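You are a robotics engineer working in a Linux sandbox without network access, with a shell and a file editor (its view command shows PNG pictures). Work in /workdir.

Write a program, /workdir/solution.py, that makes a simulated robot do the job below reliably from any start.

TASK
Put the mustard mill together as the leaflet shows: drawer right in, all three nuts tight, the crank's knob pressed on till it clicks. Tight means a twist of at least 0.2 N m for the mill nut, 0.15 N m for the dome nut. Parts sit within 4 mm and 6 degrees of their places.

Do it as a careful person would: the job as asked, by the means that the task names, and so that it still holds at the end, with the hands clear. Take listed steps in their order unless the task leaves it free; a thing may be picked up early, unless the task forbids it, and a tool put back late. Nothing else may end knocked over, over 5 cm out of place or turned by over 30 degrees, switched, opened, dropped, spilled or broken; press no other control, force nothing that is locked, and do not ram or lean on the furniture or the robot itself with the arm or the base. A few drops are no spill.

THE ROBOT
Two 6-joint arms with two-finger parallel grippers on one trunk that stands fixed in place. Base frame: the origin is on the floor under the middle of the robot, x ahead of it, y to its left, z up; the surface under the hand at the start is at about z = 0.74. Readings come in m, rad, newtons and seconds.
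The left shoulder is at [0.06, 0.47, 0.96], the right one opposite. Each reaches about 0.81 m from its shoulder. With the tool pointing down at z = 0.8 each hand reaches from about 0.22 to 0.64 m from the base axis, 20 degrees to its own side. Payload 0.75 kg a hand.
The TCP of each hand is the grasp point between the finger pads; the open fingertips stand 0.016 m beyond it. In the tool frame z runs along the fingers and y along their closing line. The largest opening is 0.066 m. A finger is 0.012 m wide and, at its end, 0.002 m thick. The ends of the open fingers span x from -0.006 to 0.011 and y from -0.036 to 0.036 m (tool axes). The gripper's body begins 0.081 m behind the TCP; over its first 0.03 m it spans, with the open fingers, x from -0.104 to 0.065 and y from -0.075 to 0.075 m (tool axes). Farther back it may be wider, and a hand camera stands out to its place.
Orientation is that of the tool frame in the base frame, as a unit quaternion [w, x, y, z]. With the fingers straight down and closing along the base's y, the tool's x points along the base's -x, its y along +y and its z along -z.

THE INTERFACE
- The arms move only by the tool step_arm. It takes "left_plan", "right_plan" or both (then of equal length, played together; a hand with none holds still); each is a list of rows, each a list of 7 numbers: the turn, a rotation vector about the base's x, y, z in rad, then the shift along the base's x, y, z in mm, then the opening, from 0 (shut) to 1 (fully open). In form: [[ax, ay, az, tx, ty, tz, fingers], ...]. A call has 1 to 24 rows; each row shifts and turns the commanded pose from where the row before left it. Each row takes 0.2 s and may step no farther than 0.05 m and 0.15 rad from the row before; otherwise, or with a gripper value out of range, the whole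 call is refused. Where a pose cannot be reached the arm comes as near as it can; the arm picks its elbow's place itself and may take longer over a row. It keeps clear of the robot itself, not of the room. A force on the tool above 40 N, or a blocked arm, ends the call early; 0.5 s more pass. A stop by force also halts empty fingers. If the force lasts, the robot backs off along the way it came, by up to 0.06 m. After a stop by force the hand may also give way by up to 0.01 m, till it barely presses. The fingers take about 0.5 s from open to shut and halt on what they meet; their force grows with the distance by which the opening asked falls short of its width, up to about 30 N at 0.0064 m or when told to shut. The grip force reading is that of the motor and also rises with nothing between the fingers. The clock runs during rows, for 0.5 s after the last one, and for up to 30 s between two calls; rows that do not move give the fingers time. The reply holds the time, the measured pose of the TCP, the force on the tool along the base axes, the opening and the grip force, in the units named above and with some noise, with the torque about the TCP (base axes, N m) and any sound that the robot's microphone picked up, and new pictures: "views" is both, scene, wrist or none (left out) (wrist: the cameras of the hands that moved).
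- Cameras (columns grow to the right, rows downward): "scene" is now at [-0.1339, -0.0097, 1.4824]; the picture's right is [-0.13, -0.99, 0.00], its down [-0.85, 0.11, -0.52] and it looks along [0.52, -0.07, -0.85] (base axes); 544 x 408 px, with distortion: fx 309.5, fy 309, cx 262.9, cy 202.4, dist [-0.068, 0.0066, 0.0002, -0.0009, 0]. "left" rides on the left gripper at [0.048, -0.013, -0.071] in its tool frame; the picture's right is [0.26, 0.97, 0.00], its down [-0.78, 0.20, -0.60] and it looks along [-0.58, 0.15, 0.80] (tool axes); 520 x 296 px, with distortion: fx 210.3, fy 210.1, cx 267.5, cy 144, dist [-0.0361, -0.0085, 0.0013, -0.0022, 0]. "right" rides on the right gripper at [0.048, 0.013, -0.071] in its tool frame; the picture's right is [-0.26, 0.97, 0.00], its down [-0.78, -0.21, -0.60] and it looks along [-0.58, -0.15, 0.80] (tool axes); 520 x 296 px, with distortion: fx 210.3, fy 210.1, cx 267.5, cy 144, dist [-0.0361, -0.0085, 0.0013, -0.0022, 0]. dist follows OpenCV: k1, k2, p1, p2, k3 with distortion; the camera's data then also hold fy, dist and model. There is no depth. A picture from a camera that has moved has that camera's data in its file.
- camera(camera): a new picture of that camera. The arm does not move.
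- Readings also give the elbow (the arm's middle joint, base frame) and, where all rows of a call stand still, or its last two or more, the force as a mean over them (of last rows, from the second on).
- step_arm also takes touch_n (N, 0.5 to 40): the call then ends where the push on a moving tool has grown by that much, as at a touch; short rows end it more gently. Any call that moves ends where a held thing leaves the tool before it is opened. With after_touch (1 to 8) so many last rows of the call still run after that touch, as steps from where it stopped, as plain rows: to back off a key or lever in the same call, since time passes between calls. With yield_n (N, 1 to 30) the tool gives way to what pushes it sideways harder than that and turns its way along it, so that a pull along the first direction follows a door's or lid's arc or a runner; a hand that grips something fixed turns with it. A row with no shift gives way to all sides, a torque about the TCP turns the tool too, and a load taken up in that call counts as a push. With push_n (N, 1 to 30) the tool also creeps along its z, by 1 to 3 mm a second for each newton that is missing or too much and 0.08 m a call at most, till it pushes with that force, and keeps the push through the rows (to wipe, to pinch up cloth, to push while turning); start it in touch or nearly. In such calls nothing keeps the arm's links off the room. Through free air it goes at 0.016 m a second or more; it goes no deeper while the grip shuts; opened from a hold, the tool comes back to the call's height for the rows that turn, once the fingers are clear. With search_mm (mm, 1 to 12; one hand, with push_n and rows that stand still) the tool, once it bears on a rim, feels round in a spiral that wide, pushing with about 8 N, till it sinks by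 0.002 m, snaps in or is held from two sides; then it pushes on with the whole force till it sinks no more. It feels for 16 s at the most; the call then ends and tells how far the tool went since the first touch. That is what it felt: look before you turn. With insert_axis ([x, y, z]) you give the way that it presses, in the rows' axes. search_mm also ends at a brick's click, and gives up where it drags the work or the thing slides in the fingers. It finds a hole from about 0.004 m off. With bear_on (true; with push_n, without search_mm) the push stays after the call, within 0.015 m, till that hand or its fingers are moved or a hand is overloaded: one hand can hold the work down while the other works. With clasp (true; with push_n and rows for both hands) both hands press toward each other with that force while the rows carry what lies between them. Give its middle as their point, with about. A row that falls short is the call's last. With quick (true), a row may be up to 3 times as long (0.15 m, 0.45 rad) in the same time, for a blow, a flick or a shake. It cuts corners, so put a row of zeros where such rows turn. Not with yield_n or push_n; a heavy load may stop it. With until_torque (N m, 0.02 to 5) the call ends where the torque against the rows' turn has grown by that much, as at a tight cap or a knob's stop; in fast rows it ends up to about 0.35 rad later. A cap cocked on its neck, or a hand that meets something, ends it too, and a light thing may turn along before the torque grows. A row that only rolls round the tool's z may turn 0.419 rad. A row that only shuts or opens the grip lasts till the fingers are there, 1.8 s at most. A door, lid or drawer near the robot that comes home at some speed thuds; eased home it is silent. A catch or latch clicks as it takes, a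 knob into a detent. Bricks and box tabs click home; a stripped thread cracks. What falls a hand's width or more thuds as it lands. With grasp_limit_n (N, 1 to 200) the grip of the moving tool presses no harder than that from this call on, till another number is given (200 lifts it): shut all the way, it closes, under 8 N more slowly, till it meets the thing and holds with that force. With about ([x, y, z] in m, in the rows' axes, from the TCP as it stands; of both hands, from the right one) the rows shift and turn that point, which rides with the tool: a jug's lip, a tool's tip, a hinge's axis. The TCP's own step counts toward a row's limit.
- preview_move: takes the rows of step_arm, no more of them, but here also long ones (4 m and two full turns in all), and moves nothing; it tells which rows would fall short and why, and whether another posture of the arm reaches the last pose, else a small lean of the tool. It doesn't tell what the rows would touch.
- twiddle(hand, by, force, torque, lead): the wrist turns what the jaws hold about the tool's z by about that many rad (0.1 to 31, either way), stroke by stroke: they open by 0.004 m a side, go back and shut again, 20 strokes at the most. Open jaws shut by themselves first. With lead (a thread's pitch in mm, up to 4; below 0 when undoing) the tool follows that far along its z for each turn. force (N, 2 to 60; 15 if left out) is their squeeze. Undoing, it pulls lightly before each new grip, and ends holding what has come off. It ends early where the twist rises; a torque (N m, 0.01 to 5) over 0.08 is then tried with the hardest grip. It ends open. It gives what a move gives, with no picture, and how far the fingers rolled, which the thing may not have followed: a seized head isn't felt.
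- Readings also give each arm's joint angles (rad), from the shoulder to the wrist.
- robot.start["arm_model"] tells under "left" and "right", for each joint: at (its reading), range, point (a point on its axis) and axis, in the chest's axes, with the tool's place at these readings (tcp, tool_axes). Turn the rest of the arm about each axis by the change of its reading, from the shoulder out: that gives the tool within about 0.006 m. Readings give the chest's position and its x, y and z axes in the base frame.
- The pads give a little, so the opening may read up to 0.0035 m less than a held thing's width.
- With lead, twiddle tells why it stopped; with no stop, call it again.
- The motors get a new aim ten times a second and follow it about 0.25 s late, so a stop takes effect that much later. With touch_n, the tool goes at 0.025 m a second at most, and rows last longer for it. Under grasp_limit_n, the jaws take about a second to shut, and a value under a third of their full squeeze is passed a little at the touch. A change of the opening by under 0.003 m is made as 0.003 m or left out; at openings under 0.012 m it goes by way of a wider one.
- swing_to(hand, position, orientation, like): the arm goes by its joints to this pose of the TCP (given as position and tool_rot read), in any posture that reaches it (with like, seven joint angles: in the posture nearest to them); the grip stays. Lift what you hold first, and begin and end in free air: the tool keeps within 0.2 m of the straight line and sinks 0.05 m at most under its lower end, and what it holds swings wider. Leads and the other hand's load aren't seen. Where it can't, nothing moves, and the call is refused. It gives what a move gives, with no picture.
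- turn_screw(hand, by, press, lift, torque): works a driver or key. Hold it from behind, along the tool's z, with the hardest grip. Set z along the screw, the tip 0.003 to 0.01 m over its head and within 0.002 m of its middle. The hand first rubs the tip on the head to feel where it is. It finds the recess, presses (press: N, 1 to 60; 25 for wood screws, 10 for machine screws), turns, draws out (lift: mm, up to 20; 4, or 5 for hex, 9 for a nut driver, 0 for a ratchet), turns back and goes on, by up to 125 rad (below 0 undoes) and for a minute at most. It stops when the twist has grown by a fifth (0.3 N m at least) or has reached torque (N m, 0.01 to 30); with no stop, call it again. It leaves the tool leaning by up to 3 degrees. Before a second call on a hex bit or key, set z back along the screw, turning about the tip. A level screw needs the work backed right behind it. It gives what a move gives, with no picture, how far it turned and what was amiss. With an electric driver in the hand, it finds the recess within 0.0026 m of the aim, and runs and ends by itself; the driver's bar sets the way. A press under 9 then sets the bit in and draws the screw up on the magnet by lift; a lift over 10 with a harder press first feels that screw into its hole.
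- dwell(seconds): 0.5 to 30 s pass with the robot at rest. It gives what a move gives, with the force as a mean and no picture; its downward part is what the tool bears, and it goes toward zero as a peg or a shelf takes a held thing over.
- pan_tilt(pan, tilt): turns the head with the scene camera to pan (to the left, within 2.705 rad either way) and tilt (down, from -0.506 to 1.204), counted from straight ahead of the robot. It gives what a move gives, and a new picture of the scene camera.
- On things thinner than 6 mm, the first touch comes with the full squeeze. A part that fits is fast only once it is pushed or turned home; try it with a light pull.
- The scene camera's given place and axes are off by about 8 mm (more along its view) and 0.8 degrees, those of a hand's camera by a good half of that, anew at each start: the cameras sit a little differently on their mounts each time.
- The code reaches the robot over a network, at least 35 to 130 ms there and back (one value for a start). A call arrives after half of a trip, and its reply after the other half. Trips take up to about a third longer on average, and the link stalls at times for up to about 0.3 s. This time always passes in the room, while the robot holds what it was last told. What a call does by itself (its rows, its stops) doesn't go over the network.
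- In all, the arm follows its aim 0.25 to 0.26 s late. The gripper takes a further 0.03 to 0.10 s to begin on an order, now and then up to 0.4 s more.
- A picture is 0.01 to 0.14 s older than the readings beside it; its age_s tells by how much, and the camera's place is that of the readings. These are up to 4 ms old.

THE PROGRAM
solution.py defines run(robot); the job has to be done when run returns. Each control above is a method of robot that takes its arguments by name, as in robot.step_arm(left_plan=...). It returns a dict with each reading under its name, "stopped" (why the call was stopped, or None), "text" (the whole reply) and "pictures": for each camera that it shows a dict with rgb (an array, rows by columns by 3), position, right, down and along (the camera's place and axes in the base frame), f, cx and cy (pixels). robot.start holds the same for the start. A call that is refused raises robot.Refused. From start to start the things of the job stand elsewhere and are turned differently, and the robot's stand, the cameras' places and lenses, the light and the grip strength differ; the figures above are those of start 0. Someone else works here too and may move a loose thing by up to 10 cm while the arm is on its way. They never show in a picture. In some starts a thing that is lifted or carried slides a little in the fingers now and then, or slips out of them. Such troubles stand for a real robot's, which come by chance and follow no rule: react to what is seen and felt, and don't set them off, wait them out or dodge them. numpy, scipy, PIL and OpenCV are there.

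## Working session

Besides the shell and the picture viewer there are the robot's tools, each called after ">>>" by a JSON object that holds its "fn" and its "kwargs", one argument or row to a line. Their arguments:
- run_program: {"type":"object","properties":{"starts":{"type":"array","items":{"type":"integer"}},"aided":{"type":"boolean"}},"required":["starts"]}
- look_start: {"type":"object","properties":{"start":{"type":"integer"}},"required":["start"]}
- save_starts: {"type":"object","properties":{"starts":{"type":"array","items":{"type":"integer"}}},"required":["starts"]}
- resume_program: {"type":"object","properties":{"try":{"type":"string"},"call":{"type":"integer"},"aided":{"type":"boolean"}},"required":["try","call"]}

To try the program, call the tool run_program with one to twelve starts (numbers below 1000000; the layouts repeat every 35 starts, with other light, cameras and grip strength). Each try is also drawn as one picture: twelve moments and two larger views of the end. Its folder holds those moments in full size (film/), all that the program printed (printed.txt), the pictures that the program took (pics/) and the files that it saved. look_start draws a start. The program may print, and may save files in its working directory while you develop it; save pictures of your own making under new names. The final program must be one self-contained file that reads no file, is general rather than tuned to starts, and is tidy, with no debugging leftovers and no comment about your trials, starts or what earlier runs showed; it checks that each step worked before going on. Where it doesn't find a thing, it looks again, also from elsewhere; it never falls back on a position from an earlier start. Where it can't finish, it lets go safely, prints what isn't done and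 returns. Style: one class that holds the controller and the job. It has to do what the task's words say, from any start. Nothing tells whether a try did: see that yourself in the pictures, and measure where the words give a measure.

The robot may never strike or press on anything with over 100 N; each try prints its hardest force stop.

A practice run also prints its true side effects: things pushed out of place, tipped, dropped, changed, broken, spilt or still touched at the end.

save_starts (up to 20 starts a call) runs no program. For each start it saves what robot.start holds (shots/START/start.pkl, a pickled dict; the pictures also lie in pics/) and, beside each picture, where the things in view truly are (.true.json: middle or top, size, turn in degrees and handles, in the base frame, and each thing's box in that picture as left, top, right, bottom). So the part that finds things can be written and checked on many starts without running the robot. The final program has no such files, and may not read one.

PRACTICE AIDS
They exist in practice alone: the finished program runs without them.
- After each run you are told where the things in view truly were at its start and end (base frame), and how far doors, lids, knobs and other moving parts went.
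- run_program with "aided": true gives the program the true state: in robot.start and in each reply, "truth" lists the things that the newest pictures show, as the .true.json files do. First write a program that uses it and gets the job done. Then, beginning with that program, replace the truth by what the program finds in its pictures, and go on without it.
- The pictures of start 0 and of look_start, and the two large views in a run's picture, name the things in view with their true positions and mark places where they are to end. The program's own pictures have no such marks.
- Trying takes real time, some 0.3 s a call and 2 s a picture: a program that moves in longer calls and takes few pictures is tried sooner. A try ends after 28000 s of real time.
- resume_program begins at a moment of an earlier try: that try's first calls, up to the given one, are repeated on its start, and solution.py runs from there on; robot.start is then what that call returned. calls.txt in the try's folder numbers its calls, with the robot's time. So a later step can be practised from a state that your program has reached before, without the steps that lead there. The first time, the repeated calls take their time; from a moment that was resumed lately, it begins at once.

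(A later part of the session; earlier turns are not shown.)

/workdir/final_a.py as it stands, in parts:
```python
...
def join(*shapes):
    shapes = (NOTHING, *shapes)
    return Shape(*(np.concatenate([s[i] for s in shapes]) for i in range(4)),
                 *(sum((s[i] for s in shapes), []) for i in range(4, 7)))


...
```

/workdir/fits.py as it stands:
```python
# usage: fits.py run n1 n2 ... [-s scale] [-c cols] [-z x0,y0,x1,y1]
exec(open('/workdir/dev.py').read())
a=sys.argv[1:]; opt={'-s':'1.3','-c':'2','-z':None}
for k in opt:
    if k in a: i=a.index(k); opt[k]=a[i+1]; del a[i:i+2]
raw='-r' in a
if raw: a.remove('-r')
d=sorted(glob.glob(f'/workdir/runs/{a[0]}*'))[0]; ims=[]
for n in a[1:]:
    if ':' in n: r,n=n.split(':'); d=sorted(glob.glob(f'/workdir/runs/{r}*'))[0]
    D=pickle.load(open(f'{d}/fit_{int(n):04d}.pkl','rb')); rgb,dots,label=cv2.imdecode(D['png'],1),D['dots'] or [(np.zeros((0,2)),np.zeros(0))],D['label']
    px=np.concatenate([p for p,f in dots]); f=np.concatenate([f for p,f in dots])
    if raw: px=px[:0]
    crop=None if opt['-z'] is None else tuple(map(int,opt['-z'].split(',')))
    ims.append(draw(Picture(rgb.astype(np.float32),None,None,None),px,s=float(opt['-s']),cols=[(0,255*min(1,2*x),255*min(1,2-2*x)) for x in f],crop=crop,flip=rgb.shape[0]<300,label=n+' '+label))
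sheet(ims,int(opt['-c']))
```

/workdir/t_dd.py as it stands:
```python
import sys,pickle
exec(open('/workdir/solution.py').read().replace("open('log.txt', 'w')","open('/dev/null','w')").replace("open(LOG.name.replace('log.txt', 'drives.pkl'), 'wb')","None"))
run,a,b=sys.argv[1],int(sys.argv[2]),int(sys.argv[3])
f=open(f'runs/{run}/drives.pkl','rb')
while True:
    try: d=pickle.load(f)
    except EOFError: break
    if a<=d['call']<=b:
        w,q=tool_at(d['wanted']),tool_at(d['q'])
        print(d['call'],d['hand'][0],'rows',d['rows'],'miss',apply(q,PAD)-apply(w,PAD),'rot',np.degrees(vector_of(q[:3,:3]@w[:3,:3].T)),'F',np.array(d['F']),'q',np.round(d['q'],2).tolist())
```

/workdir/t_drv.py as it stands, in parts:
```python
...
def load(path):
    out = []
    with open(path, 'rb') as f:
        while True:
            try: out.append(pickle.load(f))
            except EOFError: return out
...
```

>>> {"fn": "resume_program", "kwargs": {
  "try": "049_start86",
  "call": 1
}}

```text
start 86: the program ran to its end; ended at 1 s after 0 calls; force stops 0; side effects: none; picture: runs/050_start86/film.png
truly, at the start (base frame, m): mill drawer middle [0.321, 0.022, 0.766], turned 172.0 degrees; grinding ring middle [0.341, -0.227, 0.761], turned -150.0 degrees; grinding cone middle [0.448, -0.474, 0.809], turned -179.0 degrees; brass hopper middle [0.557, 0.138, 0.773], turned 18.0 degrees; black pillar middle [0.52, -0.307, 0.777], turned 71.0 degrees; black pillar middle [0.583, -0.442, 0.777], turned 22.0 degrees; mill bridge middle [0.46, 0.123, 0.76], turned -90.0 degrees; red crank middle [0.356, 0.176, 0.761], turned 40.0 degrees; mill nut middle [0.406, -0.336, 0.755], turned -90.0 degrees; mill nut middle [0.473, -0.401, 0.755], turned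 71.0 degrees; dome nut middle [0.373, -0.378, 0.757], turned 13.0 degrees; crank knob middle [0.31, -0.42, 0.761], turned 52.0 degrees; mill body middle [0.482, -0.167, 0.821], turned -90.0 degrees; mill work board middle [0.44, -0.167, 0.752], turned -90.0 degrees; mustard mill leaflet middle [0.73, -0.239, 0.873], turned -85.0 degrees
truly, at the end (base frame, m): mill drawer middle [0.321, 0.022, 0.766], turned 172.0 degrees; grinding ring middle [0.341, -0.227, 0.761], turned -150.0 degrees; grinding cone middle [0.448, -0.474, 0.809], turned -179.0 degrees; brass hopper middle [0.557, 0.138, 0.773], turned 18.0 degrees; black pillar middle [0.52, -0.307, 0.777], turned 71.0 degrees; black pillar middle [0.583, -0.442, 0.777], turned 22.0 degrees; mill bridge middle [0.46, 0.123, 0.76], turned -90.0 degrees; red crank middle [0.356, 0.176, 0.761], turned 40.0 degrees; mill nut middle [0.406, -0.336, 0.755], turned -90.0 degrees; mill nut middle [0.473, -0.401, 0.755], turned 71.0 degrees; dome nut middle [0.373, -0.378, 0.757], turned 13.0 degrees; crank knob middle [0.31, -0.42, 0.761], turned 52.0 degrees; mill body middle [0.482, -0.167, 0.821], turned -90.0 degrees; mill work board middle [0.44, -0.167, 0.752], turned -90.0 degrees; mustard mill leaflet middle [0.73, -0.239, 0.873], turned -85.0 degrees
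```

```bash
cd /workdir && cp final_a.py solution.py; sed -n '/^\[89[6-9]/,/^\[93[0-9]/p' runs/049_start71/log.txt | grep -v CHECK | cut -c1-150 | head -48
```

```text
[897 1494s] post True right az 75 lean 60 back 170
[898 1494s] JUMP crank 0.53
[898 1494s] look r right 0.92/112 0.1mm 0.1d; mill 0.59/107 1.1mm 0.1d; crank 0.71/98 6.7mm 7.8d
[899 1494s] JUMP mill 0.55
[899 1494s] look l crank 0.58/148 3.9mm 2.6d; mill 0.68/98 2.6mm 3.7d; board! 0.97/8 1.1mm 0.3d
[900 1494s] JUMP crank 0.57
[900 1494s] look l crank 0.72/147 5.6mm 7.7d; mill 0.67/132 0.8mm 0.2d; board 0.97/12 1.0mm 0.3d
[901 1496s]    at [  1.3   0.  179.8] miss [ 1.3  0.  -0.4] tilt 0.2 yaw 150.3 F [-7.7  5.8 -1.9]
[902 1496s] look r right 0.92/112 0.1mm 0.1d; mill 0.51/110 3.6mm 0.5d; crank 0.64/107 1.2mm 0.3d
[903 1497s]    at [ -0.2   0.5 177.1] miss [-0.2  0.5 -0.1] tilt 0.5 yaw 150.1 F [-17.8  15.9  -4.8]
[904 1498s]    at [ -0.4  -0.  172.3] miss [-0.4 -0.  -2.4] tilt 0.5 yaw 150.0 F [-10.4   8.8  -1. ]
[905 1499s]    at [ -0.1  -0.2 163.4] miss [-0.1 -0.2 -2.8] tilt 0.6 yaw 149.9 F [ 3.6 -5.5  3. ]
[905 1499s] PASSED crank 19 calls 6
[906 1499s] JUMP mill 0.59
[906 1499s] look l crank 0.71/148 0.1mm 0.2d; mill 0.70/173 1.5mm 2.8d
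[907 1501s]    at [  0.1  -0.5 169.7] miss [ 0.1 -0.5  1. ] tilt 0.2 yaw 150.0 F [ 20.9 -20.7   0.2]
[908 1501s] look r right 0.92/111 0.1mm 0.1d; mill 0.56/98 1.6mm 0.1d; crank 0.72/107 1.0mm 0.2d
[909 1502s]    at [  0.1  -0.2 166.8] miss [ 0.1 -0.2  1.1] tilt 0.8 yaw 150.1 F [ 2.2 -3.1  3.2]
[910 1503s]    at [  0.1  -0.2 164.2] miss [ 0.1 -0.2  1. ] tilt 0.3 yaw 149.9 F [-16.9  16.1  -2.2]
[911 1505s]    at [  1.   -0.1 161.3] miss [ 1.  -0.1  6.6] tilt 0.9 yaw 150.0 F [ 21.2 -18.6   0. ]
[915 1518s]    at [  1.1   0.5 173. ] miss [1.1 0.5 1.8] tilt 0.4 yaw 149.8 F [-12.8  12.9  -1.4]
[916 1518s] look l crank 0.75/147 0.3mm 0.3d; mill 0.67/153 2.2mm 0.3d; board 0.99/17 0.1mm 0.0d
[917 1519s]    at [  0.3  -0.6 169.7] miss [ 0.3 -0.6  1. ] tilt 0.4 yaw 150.0 F [ 21.3 -19.4  -0.5]
[918 1519s] look r right 0.92/112 0.1mm 0.1d; mill 0.55/96 0.9mm 0.2d; crank 0.71/104 2.0mm 0.3d
[919 1520s]    at [ -0.5  -0.1 167.4] miss [-0.5 -0.1  1.7] tilt 0.7 yaw 150.1 F [-0.9  0.1  2.9]
[920 1521s]    at [ -0.7  -0.5 164.6] miss [-0.7 -0.5  1.4] tilt 0.1 yaw 149.8 F [-19.2  16.3  -3.4]
[921 1523s]    at [  1.8  -1.8 160.6] miss [ 1.8 -1.8  5.9] tilt 1.0 yaw 149.8 F [ 12.9 -12.4   8.1]
[925 1536s]    at [ -0.9   0.8 172.3] miss [-0.9  0.8  1.1] tilt 0.3 yaw 149.4 F [-17.6  16.3  -3.8]
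[926 1536s] look l crank 0.71/148 0.3mm 0.3d; mill 0.69/155 1.9mm 0.4d; board 0.97/19 0.2mm 0.1d
[927 1537s]    at [ -0.6   1.5 169. ] miss [0.4 1.4 0.3] tilt 0.2 yaw 149.8 F [ 21.7 -18.5  -0.6]
[928 1537s] look r right 0.92/112 0.1mm 0.1d; mill 0.55/90 0.4mm 0.1d; crank 0.71/104 1.5mm 0.5d
[929 1538s]    at [  1.    0.8 171.4] miss [2.  0.7 5.7] tilt 1.5 yaw 150.1 F [-2.   3.2  2. ]
[930 1540s]    at [ -0.7  -0.2 166.2] miss [ 0.3 -0.3  3. ] tilt 0.5 yaw 149.8 F [ 1.8 -2.3  1.4]
```

```bash
cd /workdir && cat > t_hex.py <<'EOF'
import sys,pickle,glob,numpy as np,re
np.set_printoptions(precision=0,suppress=True)
for run in sys.argv[1:]:
    L=open(f'runs/{run}/log.txt').read()
    a=[int(x) for x in re.findall(r'\[(\d+) \d+s\] PASSED crank 19',L)]; out=[]
    for f in sorted(glob.glob(f'runs/{run}/fit_*.pkl')):
        n=int(f[-8:-4])
        if not any(x<n<x+85 for x in a): continue
        d=pickle.load(open(f,'rb')); T={o['name']:o for o in d['truth'] or []}
        if 'red crank' in T and 'grinding cone' in T:
            c,k=T['red crank'],T['grinding cone']; z=c['centre'][2]*1000-748
            out.append(f"{n}: z{z:.0f} t{c['tilt']} cr{c['yaw']:.0f} co{k['yaw']:.0f} rel{(c['yaw']-k['yaw'])%60:.0f}")
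            if z<168 and c['tilt']<12 and run!='049_start71': break
    print(run,' | '.join(out[:24]))
EOF
python3 t_hex.py 049_start71 049_start{79,96,38,46,47,48,50,72,76,101,86} 048_start{74,96,73,47,55,50} | cut -c1-900; grep -h "PASSED crank 8" runs/04[89]*/log.txt | awk '{printf $NF" "}'
```

```text
049_start71 906: z176 t3 cr154 co-107 rel21 | 908: z182 t3 cr151 co-107 rel18 | 916: z185 t2 cr151 co-165 rel16 | 918: z183 t2 cr151 co-165 rel16 | 926: z184 t2 cr150 co-172 rel22 | 928: z182 t2 cr151 co-172 rel23 | 936: z184 t2 cr150 co-175 rel25 | 938: z183 t2 cr150 co-175 rel25 | 946: z182 t3 cr150 co134 rel16 | 948: z184 t2 cr151 co134 rel17 | 956: z184 t2 cr150 co124 rel26 | 958: z184 t2 cr150 co124 rel26 | 966: z184 t3 cr150 co112 rel38 | 968: z179 t3 cr151 co112 rel39 | 976: z189 t4 cr151 co118 rel33 | 978: z182 t3 cr151 co118 rel33 | 1037: z169 t11 cr140 co121 rel19 | 1039: z191 t11 cr139 co121 rel18 | 1056: z146 t51 cr145 co146 rel59 | 1059: z146 t51 cr145 co146 rel59 | 1061: z146 t51 cr145 co146 rel59 | 1063: z146 t51 cr145 co146 rel59 | 1065: z146 t51 cr145 co146 rel59 | 1068: z146 t51 cr145 co146 rel59
049_start79 981: z178 t2 cr111 co74 rel37 | 983: z179 t2 cr111 co74 rel37 | 993: z163 t8 cr110 co48 rel2
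049_start96 1048: z176 t2 cr110 co-104 rel34 | 1050: z180 t2 cr111 co-104 rel35 | 1060: z163 t5 cr109 co-136 rel5
049_start38 915: z179 t2 cr99 co157 rel2 | 917: z180 t4 cr102 co157 rel5 | 927: z164 t5 cr102 co158 rel4
049_start46 964: z179 t2 cr143 co-119 rel22 | 966: z181 t1 cr149 co-119 rel28 | 976: z165 t1 cr149 co-162 rel11
049_start47 867: z170 t13 cr101 co-133 rel54 | 869: z171 t14 cr101 co-133 rel54 | 883: z34 t27 cr114 co-128 rel2 | 894: z43 t10 cr113 co-128 rel1
049_start48 779: z179 t1 cr115 co-137 rel12 | 781: z184 t1 cr115 co-137 rel12 | 791: z163 t6 cr108 co-136 rel4
049_start50 993: z179 t1 cr139 co163 rel36 | 995: z180 t1 cr139 co163 rel36 | 1005: z161 t9 cr137 co137 rel0
049_start72 870: z182 t1 cr110 co130 rel40 | 872: z182 t1 cr110 co130 rel40 | 882: z165 t1 cr109 co99 rel10
049_start76 832: z178 t1 cr148 co14 rel14 | 834: z182 t1 cr149 co14 rel15 | 844: z161 t9 cr139 co19 rel0
049_start101 802: z179 t0 cr114 co-65 rel59 | 804: z180 t1 cr113 co-65 rel58 | 814: z163 t5 cr110 co-75 rel5
049_start86 862: z177 t0 cr110 co-60 rel50 | 864: z180 t1 cr110 co-60 rel50 | 871: z161 t9 cr120 co-60 rel0
048_start74 358: z178 t1 cr153 co-94 rel7 | 360: z180 t3 cr152 co-94 rel6 | 370: z163 t5 cr150 co-95 rel5
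048_start96 381: z177 t1 cr160 co-105 rel25 | 383: z176 t10 cr163 co-105 rel28 | 391: z186 t1 cr162 co-104 rel26 | 393: z185 t1 cr162 co-104 rel26 | 403: z161 t9 cr151 co-89 rel0
048_start73 358: z177 t2 cr108 co155 rel13 | 360: z180 t1 cr109 co155 rel14 | 370: z164 t3 cr107 co159 rel8
048_start47 324: z176 t1 cr168 co-132 rel0 | 326: z178 t1 cr168 co-132 rel0 | 333: z161 t9 cr165 co-135 rel0
048_start55 392: z178 t0 cr130 co168 rel22 | 394: z180 t0 cr130 co168 rel22 | 404: z166 t0 cr129 co117 rel12
048_start50 362: z175 t1 cr140 co162 rel38 | 364: z178 t1 cr140 co162 rel38 | 374: z161 t9 cr128 co128 rel0
6 9 9 9 9 19 9 9 9 6 9 9 9 9 9 6 9 
```

```bash
cd /workdir && python3 t_dd.py 049_start71 909 936 | cut -c1-150; sed -n '/^\[102[6-9]/,/^\[105[0-9]/p' runs/049_start71/log.txt | grep -v CHECK | cut -c1-150 | head -28; python3 fits.py 049_start71 908 918 1037 1039 -s 1.5 -c 2
```

```text
909 l rows 2 miss [ 0.0034801  -0.1800348   1.15413774] rot [-0.27110226 -0.26474027 -0.03294642] F [ 2.2 -3.1  3.2] q [-0.75, 0.93, 0.63, -0.14, 0.92
910 l rows 1 miss [-0.03327643 -0.25179684  1.0185035 ] rot [ 0.0876401  -0.27917451 -0.07440197] F [-16.9  16.1  -2.2] q [-0.75, 0.95, 0.6, -0.14, 0.
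911 l rows 5 miss [ 0.86672949 -0.08675252  6.72399164] rot [-0.48304326 -0.56308463  0.07294171] F [ 21.2 -18.6   0. ] q [-0.75, 0.94, 0.64, -0.14, 0
914 l rows 49 miss [ 0.74553621 -0.36651161  6.26592032] rot [-0.55518699 -0.572758   -0.65283752] F [ 21.1 -18.7  -1.3] q [-0.74, 0.94, 0.63, -0.16, 
915 l rows 3 miss [1.00574291 0.56950319 1.82817576] rot [-0.22807054 -0.26191464 -0.15531319] F [-12.8  12.9  -1.4] q [-0.75, 0.94, 0.59, -0.15, 0.96
917 l rows 1 miss [ 0.29671941 -0.57875231  0.93094936] rot [-0.11756195  0.10666612  0.13108784] F [ 21.3 -19.4  -0.5] q [-0.75, 0.93, 0.62, -0.15, 0
919 l rows 2 miss [-0.55111612 -0.05647     1.71760987] rot [-0.13328681 -0.09034614 -0.15759389] F [-0.9  0.1  2.9] q [-0.75, 0.93, 0.63, -0.15, 0.93
920 l rows 2 miss [-0.69720429 -0.54279869  1.31961682] rot [-0.03336925  0.10792235 -0.15601042] F [-19.2  16.3  -3.4] q [-0.75, 0.96, 0.59, -0.16, 0
921 l rows 5 miss [ 1.66377802 -1.67986686  5.99761117] rot [-0.82535997 -0.49816779 -0.00946683] F [ 12.9 -12.4   8.1] q [-0.74, 0.95, 0.61, -0.17, 0
924 l rows 49 miss [ 0.23956221 -0.53428357  6.7042954 ] rot [-0.73098173 -0.70455578 -0.65102188] F [ 21.6 -18.4   0. ] q [-0.74, 0.94, 0.64, -0.17, 
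925 l rows 3 miss [-0.88914753  0.8739251   1.07492277] rot [-0.10688185 -0.26010818 -0.64119581] F [-17.6  16.3  -3.8] q [-0.74, 0.95, 0.59, -0.16, 0
927 l rows 1 miss [0.40283326 1.45513355 0.31304561] rot [-0.06510779 -0.20159181 -0.23552145] F [ 21.7 -18.5  -0.6] q [-0.74, 0.93, 0.62, -0.15, 0.94
929 l rows 2 miss [1.82856919 0.75367433 5.81599363] rot [-0.57361643 -0.75914834  0.09197329] F [-2.   3.2  2. ] q [-0.74, 0.93, 0.63, -0.15, 0.92, 0
930 l rows 3 miss [ 0.23439818 -0.24908868  3.01071651] rot [-0.34154003 -0.33195135 -0.20760269] F [ 1.8 -2.3  1.4] q [-0.75, 0.95, 0.6, -0.16, 0.95,
931 l rows 5 miss [ 0.43273759 -0.44287919  8.62970661] rot [-0.63592387 -0.60081074  0.0651905 ] F [ 20.9 -17.7   1.2] q [-0.75, 0.93, 0.66, -0.17, 0
934 l rows 49 miss [ 1.1831134  -0.56522596  6.7979613 ] rot [-0.45239604 -0.61198968 -0.3502855 ] F [ 20.3 -18.5  -0.2] q [-0.74, 0.95, 0.62, -0.16, 
935 l rows 3 miss [-0.40435114 -0.20784032  1.56432532] rot [-0.32679706 -0.40747379 -0.36088669] F [-17.9  16.9  -3.4] q [-0.74, 0.95, 0.58, -0.16, 0
[1028 1737s] post True right az 75 lean 60 back 170
[1029 1737s] JUMP crank 0.44
[1029 1737s] look r right 0.89/109 0.1mm 0.1d; mill 0.58/108 0.9mm 0.1d; crank 0.75/86 6.7mm 7.1d
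[1030 1737s] look l crank 0.82/151 3.4mm 2.6d; mill 0.68/107 0.8mm 0.2d; board 0.96/13 0.7mm 0.4d
[1031 1737s] look l crank 0.83/152 0.2mm 0.3d; mill 0.67/105 0.2mm 0.1d; board 0.98/13 0.2mm 0.1d
[1032 1739s]    at [  1.2   0.2 161.1] miss [  1.2   0.2 -19.1] tilt 6.6 yaw 139.6 F [ 15.8 -15.3  -1.4]
[1033 1739s] JUMP crank 0.64
[1033 1739s] look r right 0.89/106 0.1mm 0.1d; mill 0.59/89 0.5mm 0.1d; crank 0.74/88 2.2mm 3.8d
[1034 1741s]    at [  0.   -0.5 193.9] miss [ 0.  -0.5 16.7] tilt 10.2 yaw 139.2 F [ 15.3 -16.4  -0.2]
[1035 1743s]    at [  0.4   0.1 174.6] miss [ 0.4  0.1 -0.1] tilt 9.1 yaw 139.9 F [-7.5  6.8  0.2]
[1036 1744s]    at [  1.4  -0.2 163.4] miss [ 1.4 -0.2 -2.8] tilt 8.7 yaw 139.9 F [ 11.6 -11.6   2.7]
[1036 1744s] PASSED crank 19 calls 6
[1037 1744s] look l crank 0.72/152 1.6mm 2.6d; mill 0.69/219 1.5mm 0.5d; board 0.96/13 0.3mm 0.2d
[1038 1746s]    at [  1.6  -0.5 186.8] miss [ 1.6 -0.5 18.1] tilt 9.5 yaw 140.2 F [-6.8  7.9 -4.1]
[1039 1746s] JUMP crank 0.69
[1039 1746s] look r right 0.90/109 0.1mm 0.1d; mill 0.58/107 0.4mm 0.1d; crank 0.80/89 2.4mm 4.0d
[1040 1748s]    at [  0.7   1.8 163.9] miss [ 0.7  1.8 -1.8] tilt 9.6 yaw 139.1 F [-12.9  14.8  -2.3]
[1041 1749s]    at [  2.    0.6 166.4] miss [2.  0.6 3.2] tilt 9.7 yaw 139.5 F [-11.8  13.6  -1.1]
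[1042 1751s]    at [  0.8  -0.9 160. ] miss [ 0.8 -0.9  5.3] tilt 9.7 yaw 139.1 F [0.5 0.6 4.1]
[1044 1759s] REPLY {'stopped': 'stopped in row 15 (left hand): the held thing left the tool; the commanded pose is now the measured one', 'stopped in 
[1044 1759s] TROUBLE the left arm stopped in row 15 (left hand): the held thing left the tool; the commanded pose is now the measured one ['put_on:190
[1056 1785s] look l left 0.86/152 0.1mm 0.1d; mill 0.61/511 1.4mm 0.4d; board 0.95/37 0.7mm 0.3d
```

View /workdir/pics/m.png

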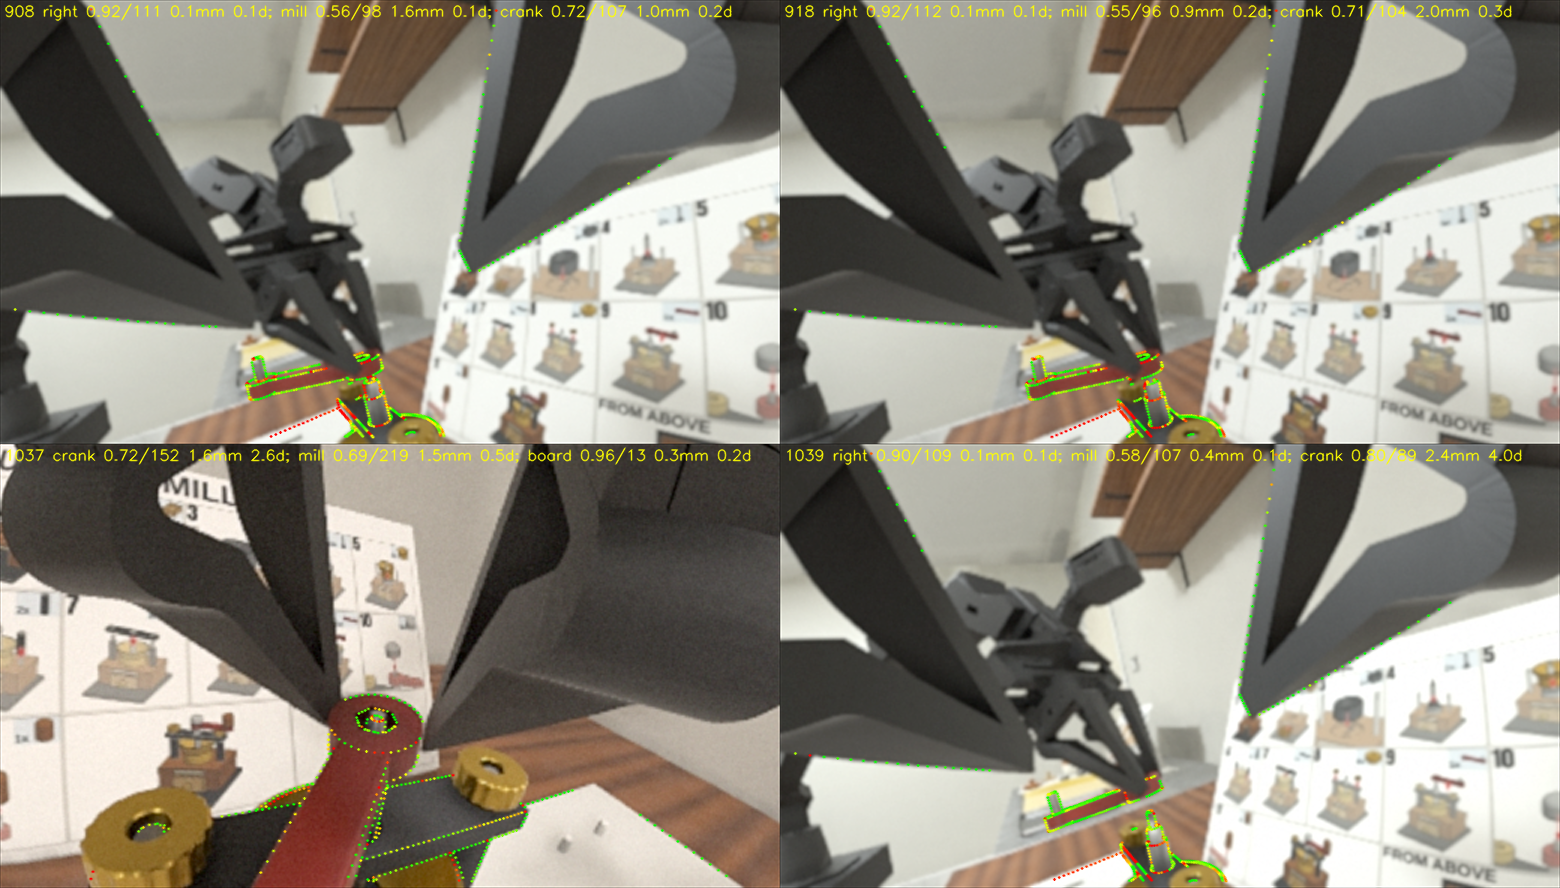

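```bash
cd /workdir && wc -l src/*.py && cat src/g_handle.py
```

```text
   343 src/a_geom.py
   129 src/b_fit.py
    53 src/c0_hand.py
   111 src/d_arm.py
   147 src/d_parts.py
   156 src/d_search.py
   191 src/e_belief.py
   157 src/f_motion.py
   255 src/g_handle.py
   186 src/h_screw.py
   132 src/i_find.py
   106 src/j_job.py
  1966 total
    # ------------------------------------------------------------ choosing holds

    def burden(self, hand, stations, obstacles, bound=np.inf):
        """How hard it is for the hand to take up these (tool pose, opening); infinite if it can't, or if over the bound."""
        postures = [self.joints_to(hand, tool) for tool, _ in stations]
        cost, rooms = max(map(strain, postures)), np.full(2, np.inf)
        for joints, (_, opening) in zip(postures, stations):
            if cost >= bound or rooms.min() < 1.5:
                return np.inf
            rooms = np.minimum(rooms, self.clearance(hand, joints, gripper(round(opening)), obstacles))
        return cost + 4 * np.exp((1.5 - rooms) / 3).sum() if rooms.min() >= 1.5 else np.inf

    def easiest(self, hand, options, stations_of, obstacles):
        """Of several tool poses the index of the one whose stations are easiest, and its burden."""
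        strains = [strain(self.joints_to(hand, tool)) for tool in options]
        best, least = None, np.inf
        for i in np.argsort(strains):
            if strains[i] < least:
                cost = self.burden(hand, stations_of(options[i]), obstacles, least)
                best, least = (i, cost) if cost < least else (best, least)
        return best, least

    def takings(self, name, lying_at, obstacles, among=None):
        """For each (hand, number of the hold) that can pick the part up: the burden, and the hold as it lies on the part."""
        kind_, found = kind_of(name), {}
        lying_at = raised(lying_at, max(-gap(GROUND, apply(inverse(self.where('board')) @ lying_at, kind_.skin)), 0))
        for hand, number in itertools.product(HANDS, range(len(kind_.holds))) if among is None else among:
            hold = kind_.holds[number]
            if np.linalg.norm(kind_.skin - apply(hold.tool, self.arms[hand].lens), axis=1).min() < 20:
                continue  # the camera would touch the part
            twins, opening = [twin @ hold.tool for twin in kind_.twins], min(hold.width + OPEN_TO_TAKE, WIDEST)
            best, cost = self.easiest(hand, [lying_at @ tool for tool in twins], lambda tool: [
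                (backed(tool, back), opening) for back in (0, 15, STANDOFF)] + [(raised(tool, 25), opening)], obstacles)
            if best is not None:
                found[hand, number] = cost + hold.cost + 3 * self.tried[name, hand, number], twins[best]
        return found

    def placings(self, name, step, obstacles, among=None):
        """For each (hand, number of the hold) that can bring the part to one of the step's seats: the burden, and the seat."""
        kind_, found, far = kind_of(name), {}, step.clear + HOVER
        seats = [seat @ twin for seat in step.seats for twin in kind_.twins[:len(SPINS)]]
        lane = [pose(out * step.way) for out in np.linspace(far, 0, int(far / 25) + 1, endpoint=False)]
        lane += [pose(rotation=turn(Z, side * 0.7 * step.twist)) for side in (1, -1) if step.twist > 5]
        for hand, number in itertools.product(HANDS, range(len(kind_.holds))) if among is None else among:
            hold = kind_.holds[number]
            opening = min(hold.width + OPEN_TO_LEAVE, WIDEST)
            best, cost = self.easiest(hand, [seat @ hold.tool for seat in seats], lambda tool: [
                (backed(tool, back), opening) for back in (0, 15, 30, STANDOFF)] + [(out @ tool, hold.width) for out in lane], obstacles)
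            if best is not None and (hold.firm or not step.gates):
                found[hand, number] = cost, seats[best]
        return found

    def best_carry(self, name, takings, placings, step):
        return cheapest(Carry(takings[key][0] + cost, name, *key, takings[key][1], seat, step)
                        for key, (cost, seat) in placings.items() if key in takings)

    def free_places(self, name, rest, obstacles):
        """Steps that set a part down on the board where it is in nothing's way; those in reach of both hands first."""
        kind_, (solids, points), board = kind_of(name), obstacles, self.where('board')
        spots = apply(board, list(itertools.product(range(BOARD[0] + 30, BOARD[1] - 30, 30), range(-300, 301, 30), [0])))
        room = cKDTree(points * (1, 1, 0)).query(spots)[0]
        if 'drawer' not in [name, *self.fitted]:
            room[np.abs(spots[:, 1]) < 120] = 0
        if name == 'cone' and rest[2, 2] > 0.9 and np.linalg.norm(self.offset(name, board @ CONE_STAND)) > 10:
            yield Step([board @ CONE_STAND], Z, 6, (6,), on='board')
        sideways = np.abs(spots[:, 1] - self.where('base')[1, 3])
        for i in np.argsort(sideways / 4 + spots[:, 0] / 8 - np.minimum(room, 70)):
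            for yaw in range(0, 360 // len(kind_.twins), 30) if rest[2, 2] > 0.9 else range(0, 360, 45):
                seat = pose(spots[i], turn(Z, yaw)) @ rest
                part = apply(seat, kind_.skin)
                if room[i] > 25 and gap(solids, part) > 8 and (apply(inverse(board), part)[:, 0] > BOARD[0]).all() and (
                        cKDTree(part[::5]).query(points[::3], distance_upper_bound=15)[0] > 15).all():
                    yield Step([seat], on='board')

    def plan_aside(self, name, takings, onward, obstacles):
        """The best carry to a free place from which one of the onward holds can take the part, with the cost of both; or None."""
        for rest in kind_of(name).rests[:1 if self.where(name)[2, 2] > 0.9 else 2]:
            options = []
            for step in itertools.islice(self.free_places(name, rest, obstacles), 150):
                further = self.takings(name, step.seats[0], obstacles, onward)
                carry = further and self.best_carry(name, takings, self.placings(name, step, obstacles, takings), step)
                if carry:
                    options.append(carry._replace(cost=carry.cost + min(cost + onward[key][0] for key, (cost, _) in further.items())))
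                if len(options) == 6 or options and step.gates:
                    break
            if options:
                return cheapest(options)
        return None

    def step_for(self, name):
        """The part's step in the mill's frame, less the seat that its like has taken."""
        step = STEPS[sort_of(name)]
        under = pose(CRANK_Z * Z, turn(Z, self.crank_heading())) if step.on == 'crank' and 'crank' in self.fitted else np.eye(4)
        taken = [self.where(other)[:3, 3] for other in self.fitted if other != name and sort_of(other) == sort_of(name)]
        return step._replace(seats=[under @ seat for seat in step.seats if all(np.linalg.norm(seat[:3, 3] - at) > 40 for at in taken)])

    def plan(self, name):
        """The next carry: of the part to its seat, or else to where it can be held better, or else of what is in its way."""
        step, place = self.step_for(name), self.where(name)
        loose = sorted(self.parts - {name, *self.fitted}, key=lambda other: min(
            np.linalg.norm(self.offset(other, m)) for m in (place, pose(step.clear * step.way) @ step.seats[0])))
        for without in [[]] + [[other] for other in loose[:4]] + [loose[:2], loose[:4]]:
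            obstacles = self.obstacles(but=[name, *without])
            takings, placings = self.takings(name, place, obstacles), self.placings(name, step, obstacles)
            carry = self.best_carry(name, takings, placings, step)
            if takings and placings and (not carry or carry.cost > 7):
                carry = cheapest([carry, self.plan_aside(name, takings, placings, obstacles)])
            if carry and not without:
                return carry
            for other in without if carry else []:
                obstacles = self.obstacles(but=[other])
                onward = self.placings(other, self.step_for(other), obstacles)
                carry = self.plan_aside(other, self.takings(other, self.where(other), obstacles), onward, obstacles)
                if carry:
                    return carry._replace(cost=carry.cost + 20)
        return None

    # ------------------------------------------------------------ picking and placing

    def offset(self, name, seat):
        return self.where(name)[:3, 3] - seat[:3, 3]

    def shortfall(self, name):
        """How far a part is from the nearest of its seats, along its way and across it."""
        step = self.step_for(name)
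        offset = min((self.offset(name, seat) for seat in step.seats), key=np.linalg.norm)
        return offset @ step.way, np.linalg.norm(np.cross(offset, step.way))

    def tool_for(self, hand, part):
        """The tool's pose that gives the held part this pose."""
        return part @ inverse(self.poses[self.arms[hand].load])

    def way_out(self, name):
        """The step that would bring a part to where it is now: by its own way if it is in the mill, else from above."""
        step, (along, across) = STEPS[sort_of(name)], self.shortfall(name)
        if across < 9 and -15 < along < step.clear + 5:
            return Step([self.where(name)], step.way, step.clear - along)
        return Step([self.where(name)], Z, 14)

    def lift(self, hand):
        step = self.way_out(self.arms[hand].load)
        self.slide(hand, pose((step.clear + HOVER) * step.way) @ self.where(hand), free=False)

    def pick(self, carry):
        """Closes in on the part by sight, grips it and lifts it."""
        name, hand, arm, hold = carry.name, carry.hand, self.arms[carry.hand], kind_of(carry.name).holds[carry.number]
        arm.opening = min(hold.width + OPEN_TO_TAKE, WIDEST)
        self.travel(hand, backed(self.where(name) @ carry.taken, STANDOFF))
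        self.loosen(name, doubt_of(pose(kind_of(name).middle, self.where(name)[:3, :3].T), (0.5, 0.5, 2), (1.5, 1.5, 0.5)))
        for back in (22, 0):
            if name not in self.look(hand, name):
                raise RuntimeError(f'the {name} is not where it was')
            if not back:
                self.slide(hand, backed(self.where(name) @ carry.taken, 5))
            self.steer(hand, backed(self.where(name) @ carry.taken, back), 1.5 if back else 0.7)
        if not self.grip(hand, hold.width):
            raise RuntimeError(f'the grip missed the {name}')
        slip = inverse(self.where(hand)) @ self.where(name) @ carry.taken
        slip[1, 3] = 0
        self.believe(name, hand, slip @ inverse(hold.tool), adjoint(hold.tool) @ GRIPPED @ adjoint(hold.tool).T)
        arm.load, arm.grip, arm.way_back = name, self.width(hand), self.way_out(name)
        self.lift(hand)
        if name not in self.look(hand):
            raise RuntimeError(f'the {name} is not seen in the hand')

    def post(self, hand, target, across, lean=55, back=90, tools=()):
        """Posts a free hand where its camera sees the target across a direction, clear of the other hand's tool poses."""
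        obstacles, best, least = self.obstacles(hand=OTHER[hand], tools=tools), None, np.inf
        for azimuth, steeper, farther in itertools.product(range(-180, 180, 15), (25, 10, -5, -20), (0, 40, 80)):
            tool = backed(pose(target, aimed(azimuth, lean - steeper)), back + farther)
            joints, eye = self.joints_to(hand, tool), (tool @ self.poses[hand + ' camera'])[:3, 3]
            cost = strain(joints) + (farther + abs(steeper)) / 40 + 5 * (unit(across) @ unit(target - eye)) ** 2
            if cost < least and min(self.clearance(hand, joints, gripper(WIDEST), obstacles)) > 30 and (
                    (1 - cast(obstacles[0], eye, (target - eye)[None])[0][0]) * np.linalg.norm(target - eye) < 60):
                best, least = tool, cost
        if best is not None:
            self.arms[hand].opening = WIDEST
            self.travel(hand, best)
        return best is not None

    def kept_up(self, seat, step):
        """A seat as it is now: one on the crank swings along with that."""
        return pose(apply(self.where('crank'), (CRANK_ARM, 0, 10)), seat[:3, :3]) if step.on == 'crank' else seat

    def pass_gate(self, name, seat, step, gate, before, watcher):
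        """Brings the held part past a gate; where it catches, it feels round for the way in, backs off and tries again."""
        hand, way, across = self.parents[name], step.way, np.cross(Y, step.way)
        depth = max(gate - 6, -2)

        def tool(out, aside, twist=0):
            return self.tool_for(hand, pose(out * way + aside[0] * Y + aside[1] * across) @ seat @ pose(rotation=turn(Z, twist)))

        for attempt in range(8):
            aside = level(137.5 * attempt) * np.sqrt(max(attempt - 1, 0))
            for out, camera in ((8, hand), (5, watcher), (2.5, None)):
                if camera:
                    self.look(camera, *[name] * (camera != hand), *['crank'] * (step.on == 'crank'))
                    seat = self.kept_up(seat, step)
                self.slide(hand, tool(min(gate + out, before), aside), 5, free=before > gate + 20)
            self.slide(hand, tool(depth, aside), 3, free=False)
            if self.offset(name, seat) @ way > (gate + max(depth, 0)) / 2:
                shares = np.linspace(0, 1, 18 + step.twist)[1:]
                self.follow(hand, [tool(depth, aside + 1.6 * np.sin(np.pi * s) * level(40 * i), step.twist * np.sin(2 * np.pi * s))
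                                   for i, s in enumerate(shares)], free=False)
            if self.offset(name, seat) @ way < (gate + max(depth, 0)) / 2:
                return
            self.slide(hand, tool(min(gate + 13, before), aside), 5, free=False)
        raise RuntimeError(f'the {name} does not go in')

    def place(self, hand, seat, step):
        """Takes the held part to its seat, with the other hand watching where it has to fit; gives the hands that see it."""
        name, watcher, before = self.arms[hand].load, hand, np.inf
        self.travel(hand, self.tool_for(hand, pose((step.clear + HOVER) * step.way) @ seat))
        if step.gates:
            tools = [self.tool_for(hand, seat @ pose(rotation=turn(Z, side * step.twist))) for side in (1, -1)]
            target = seat[:3, 3] + (step.gates[-1] + 5) * step.way
            if self.post(OTHER[hand], target, target - self.where(hand + ' camera')[:3, 3], tools=tools + [backed(tools[0], STANDOFF)]):
                watcher = OTHER[hand]
                self.look(watcher, name)
        self.look(hand)
        if step.clear > max(step.gates, default=0) + 5:
            self.steer(hand, self.tool_for(hand, pose((step.clear + 5) * step.way) @ seat), 1.0)
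        for gate in step.gates:
            self.pass_gate(name, seat, step, gate, before, watcher)
            before = gate - 1
        for out in [3] * (before > 7) + [-2]:
            self.slide(hand, self.tool_for(hand, pose(out * step.way) @ self.kept_up(seat, step)), free=False)
        return sorted({hand, watcher})

    def draw_back(self, hand, opening):
        self.set_opening(hand, opening)
        self.slide(hand, backed(self.where(hand), STANDOFF), free=False)

    def let_go(self, hand, on):
        """Opens the fingers a little and draws them back; the part stays on the thing named."""
        arm, name = self.arms[hand], self.arms[hand].load
        self.believe(name, on, inverse(self.where(on)) @ self.where(name), doubt_of(pose(kind_of(name).middle), 1.5, 1.2))
        arm.load = None
        self.draw_back(hand, self.width(hand) + OPEN_TO_LEAVE + 1.5)

    def move(self, carry):
        """Carries a part, and looks whether it has come to rest as planned."""
        name, hand = carry.name, carry.hand
        self.travel(OTHER[hand])
        self.unsure = name
        self.tried[name, hand, carry.number] += 1
        self.pick(carry)
        cameras = self.place(hand, carry.seat, carry.step)
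        self.let_go(hand, carry.step.on)
        if name == 'crank' and carry.step.on == 'mill':
            self.believe(name, 'mill', self.where(name) @ CRANK_DROOP, 3 * CRANK_PLAY + doubt_of(np.eye(4), 0, 1))
        if not [camera for camera in cameras if name in self.look(camera, name) and (name != 'crank' or self.crank_looks_red())]:
            raise RuntimeError(f'the {name} is not where it was put')
        self.unsure = None
```

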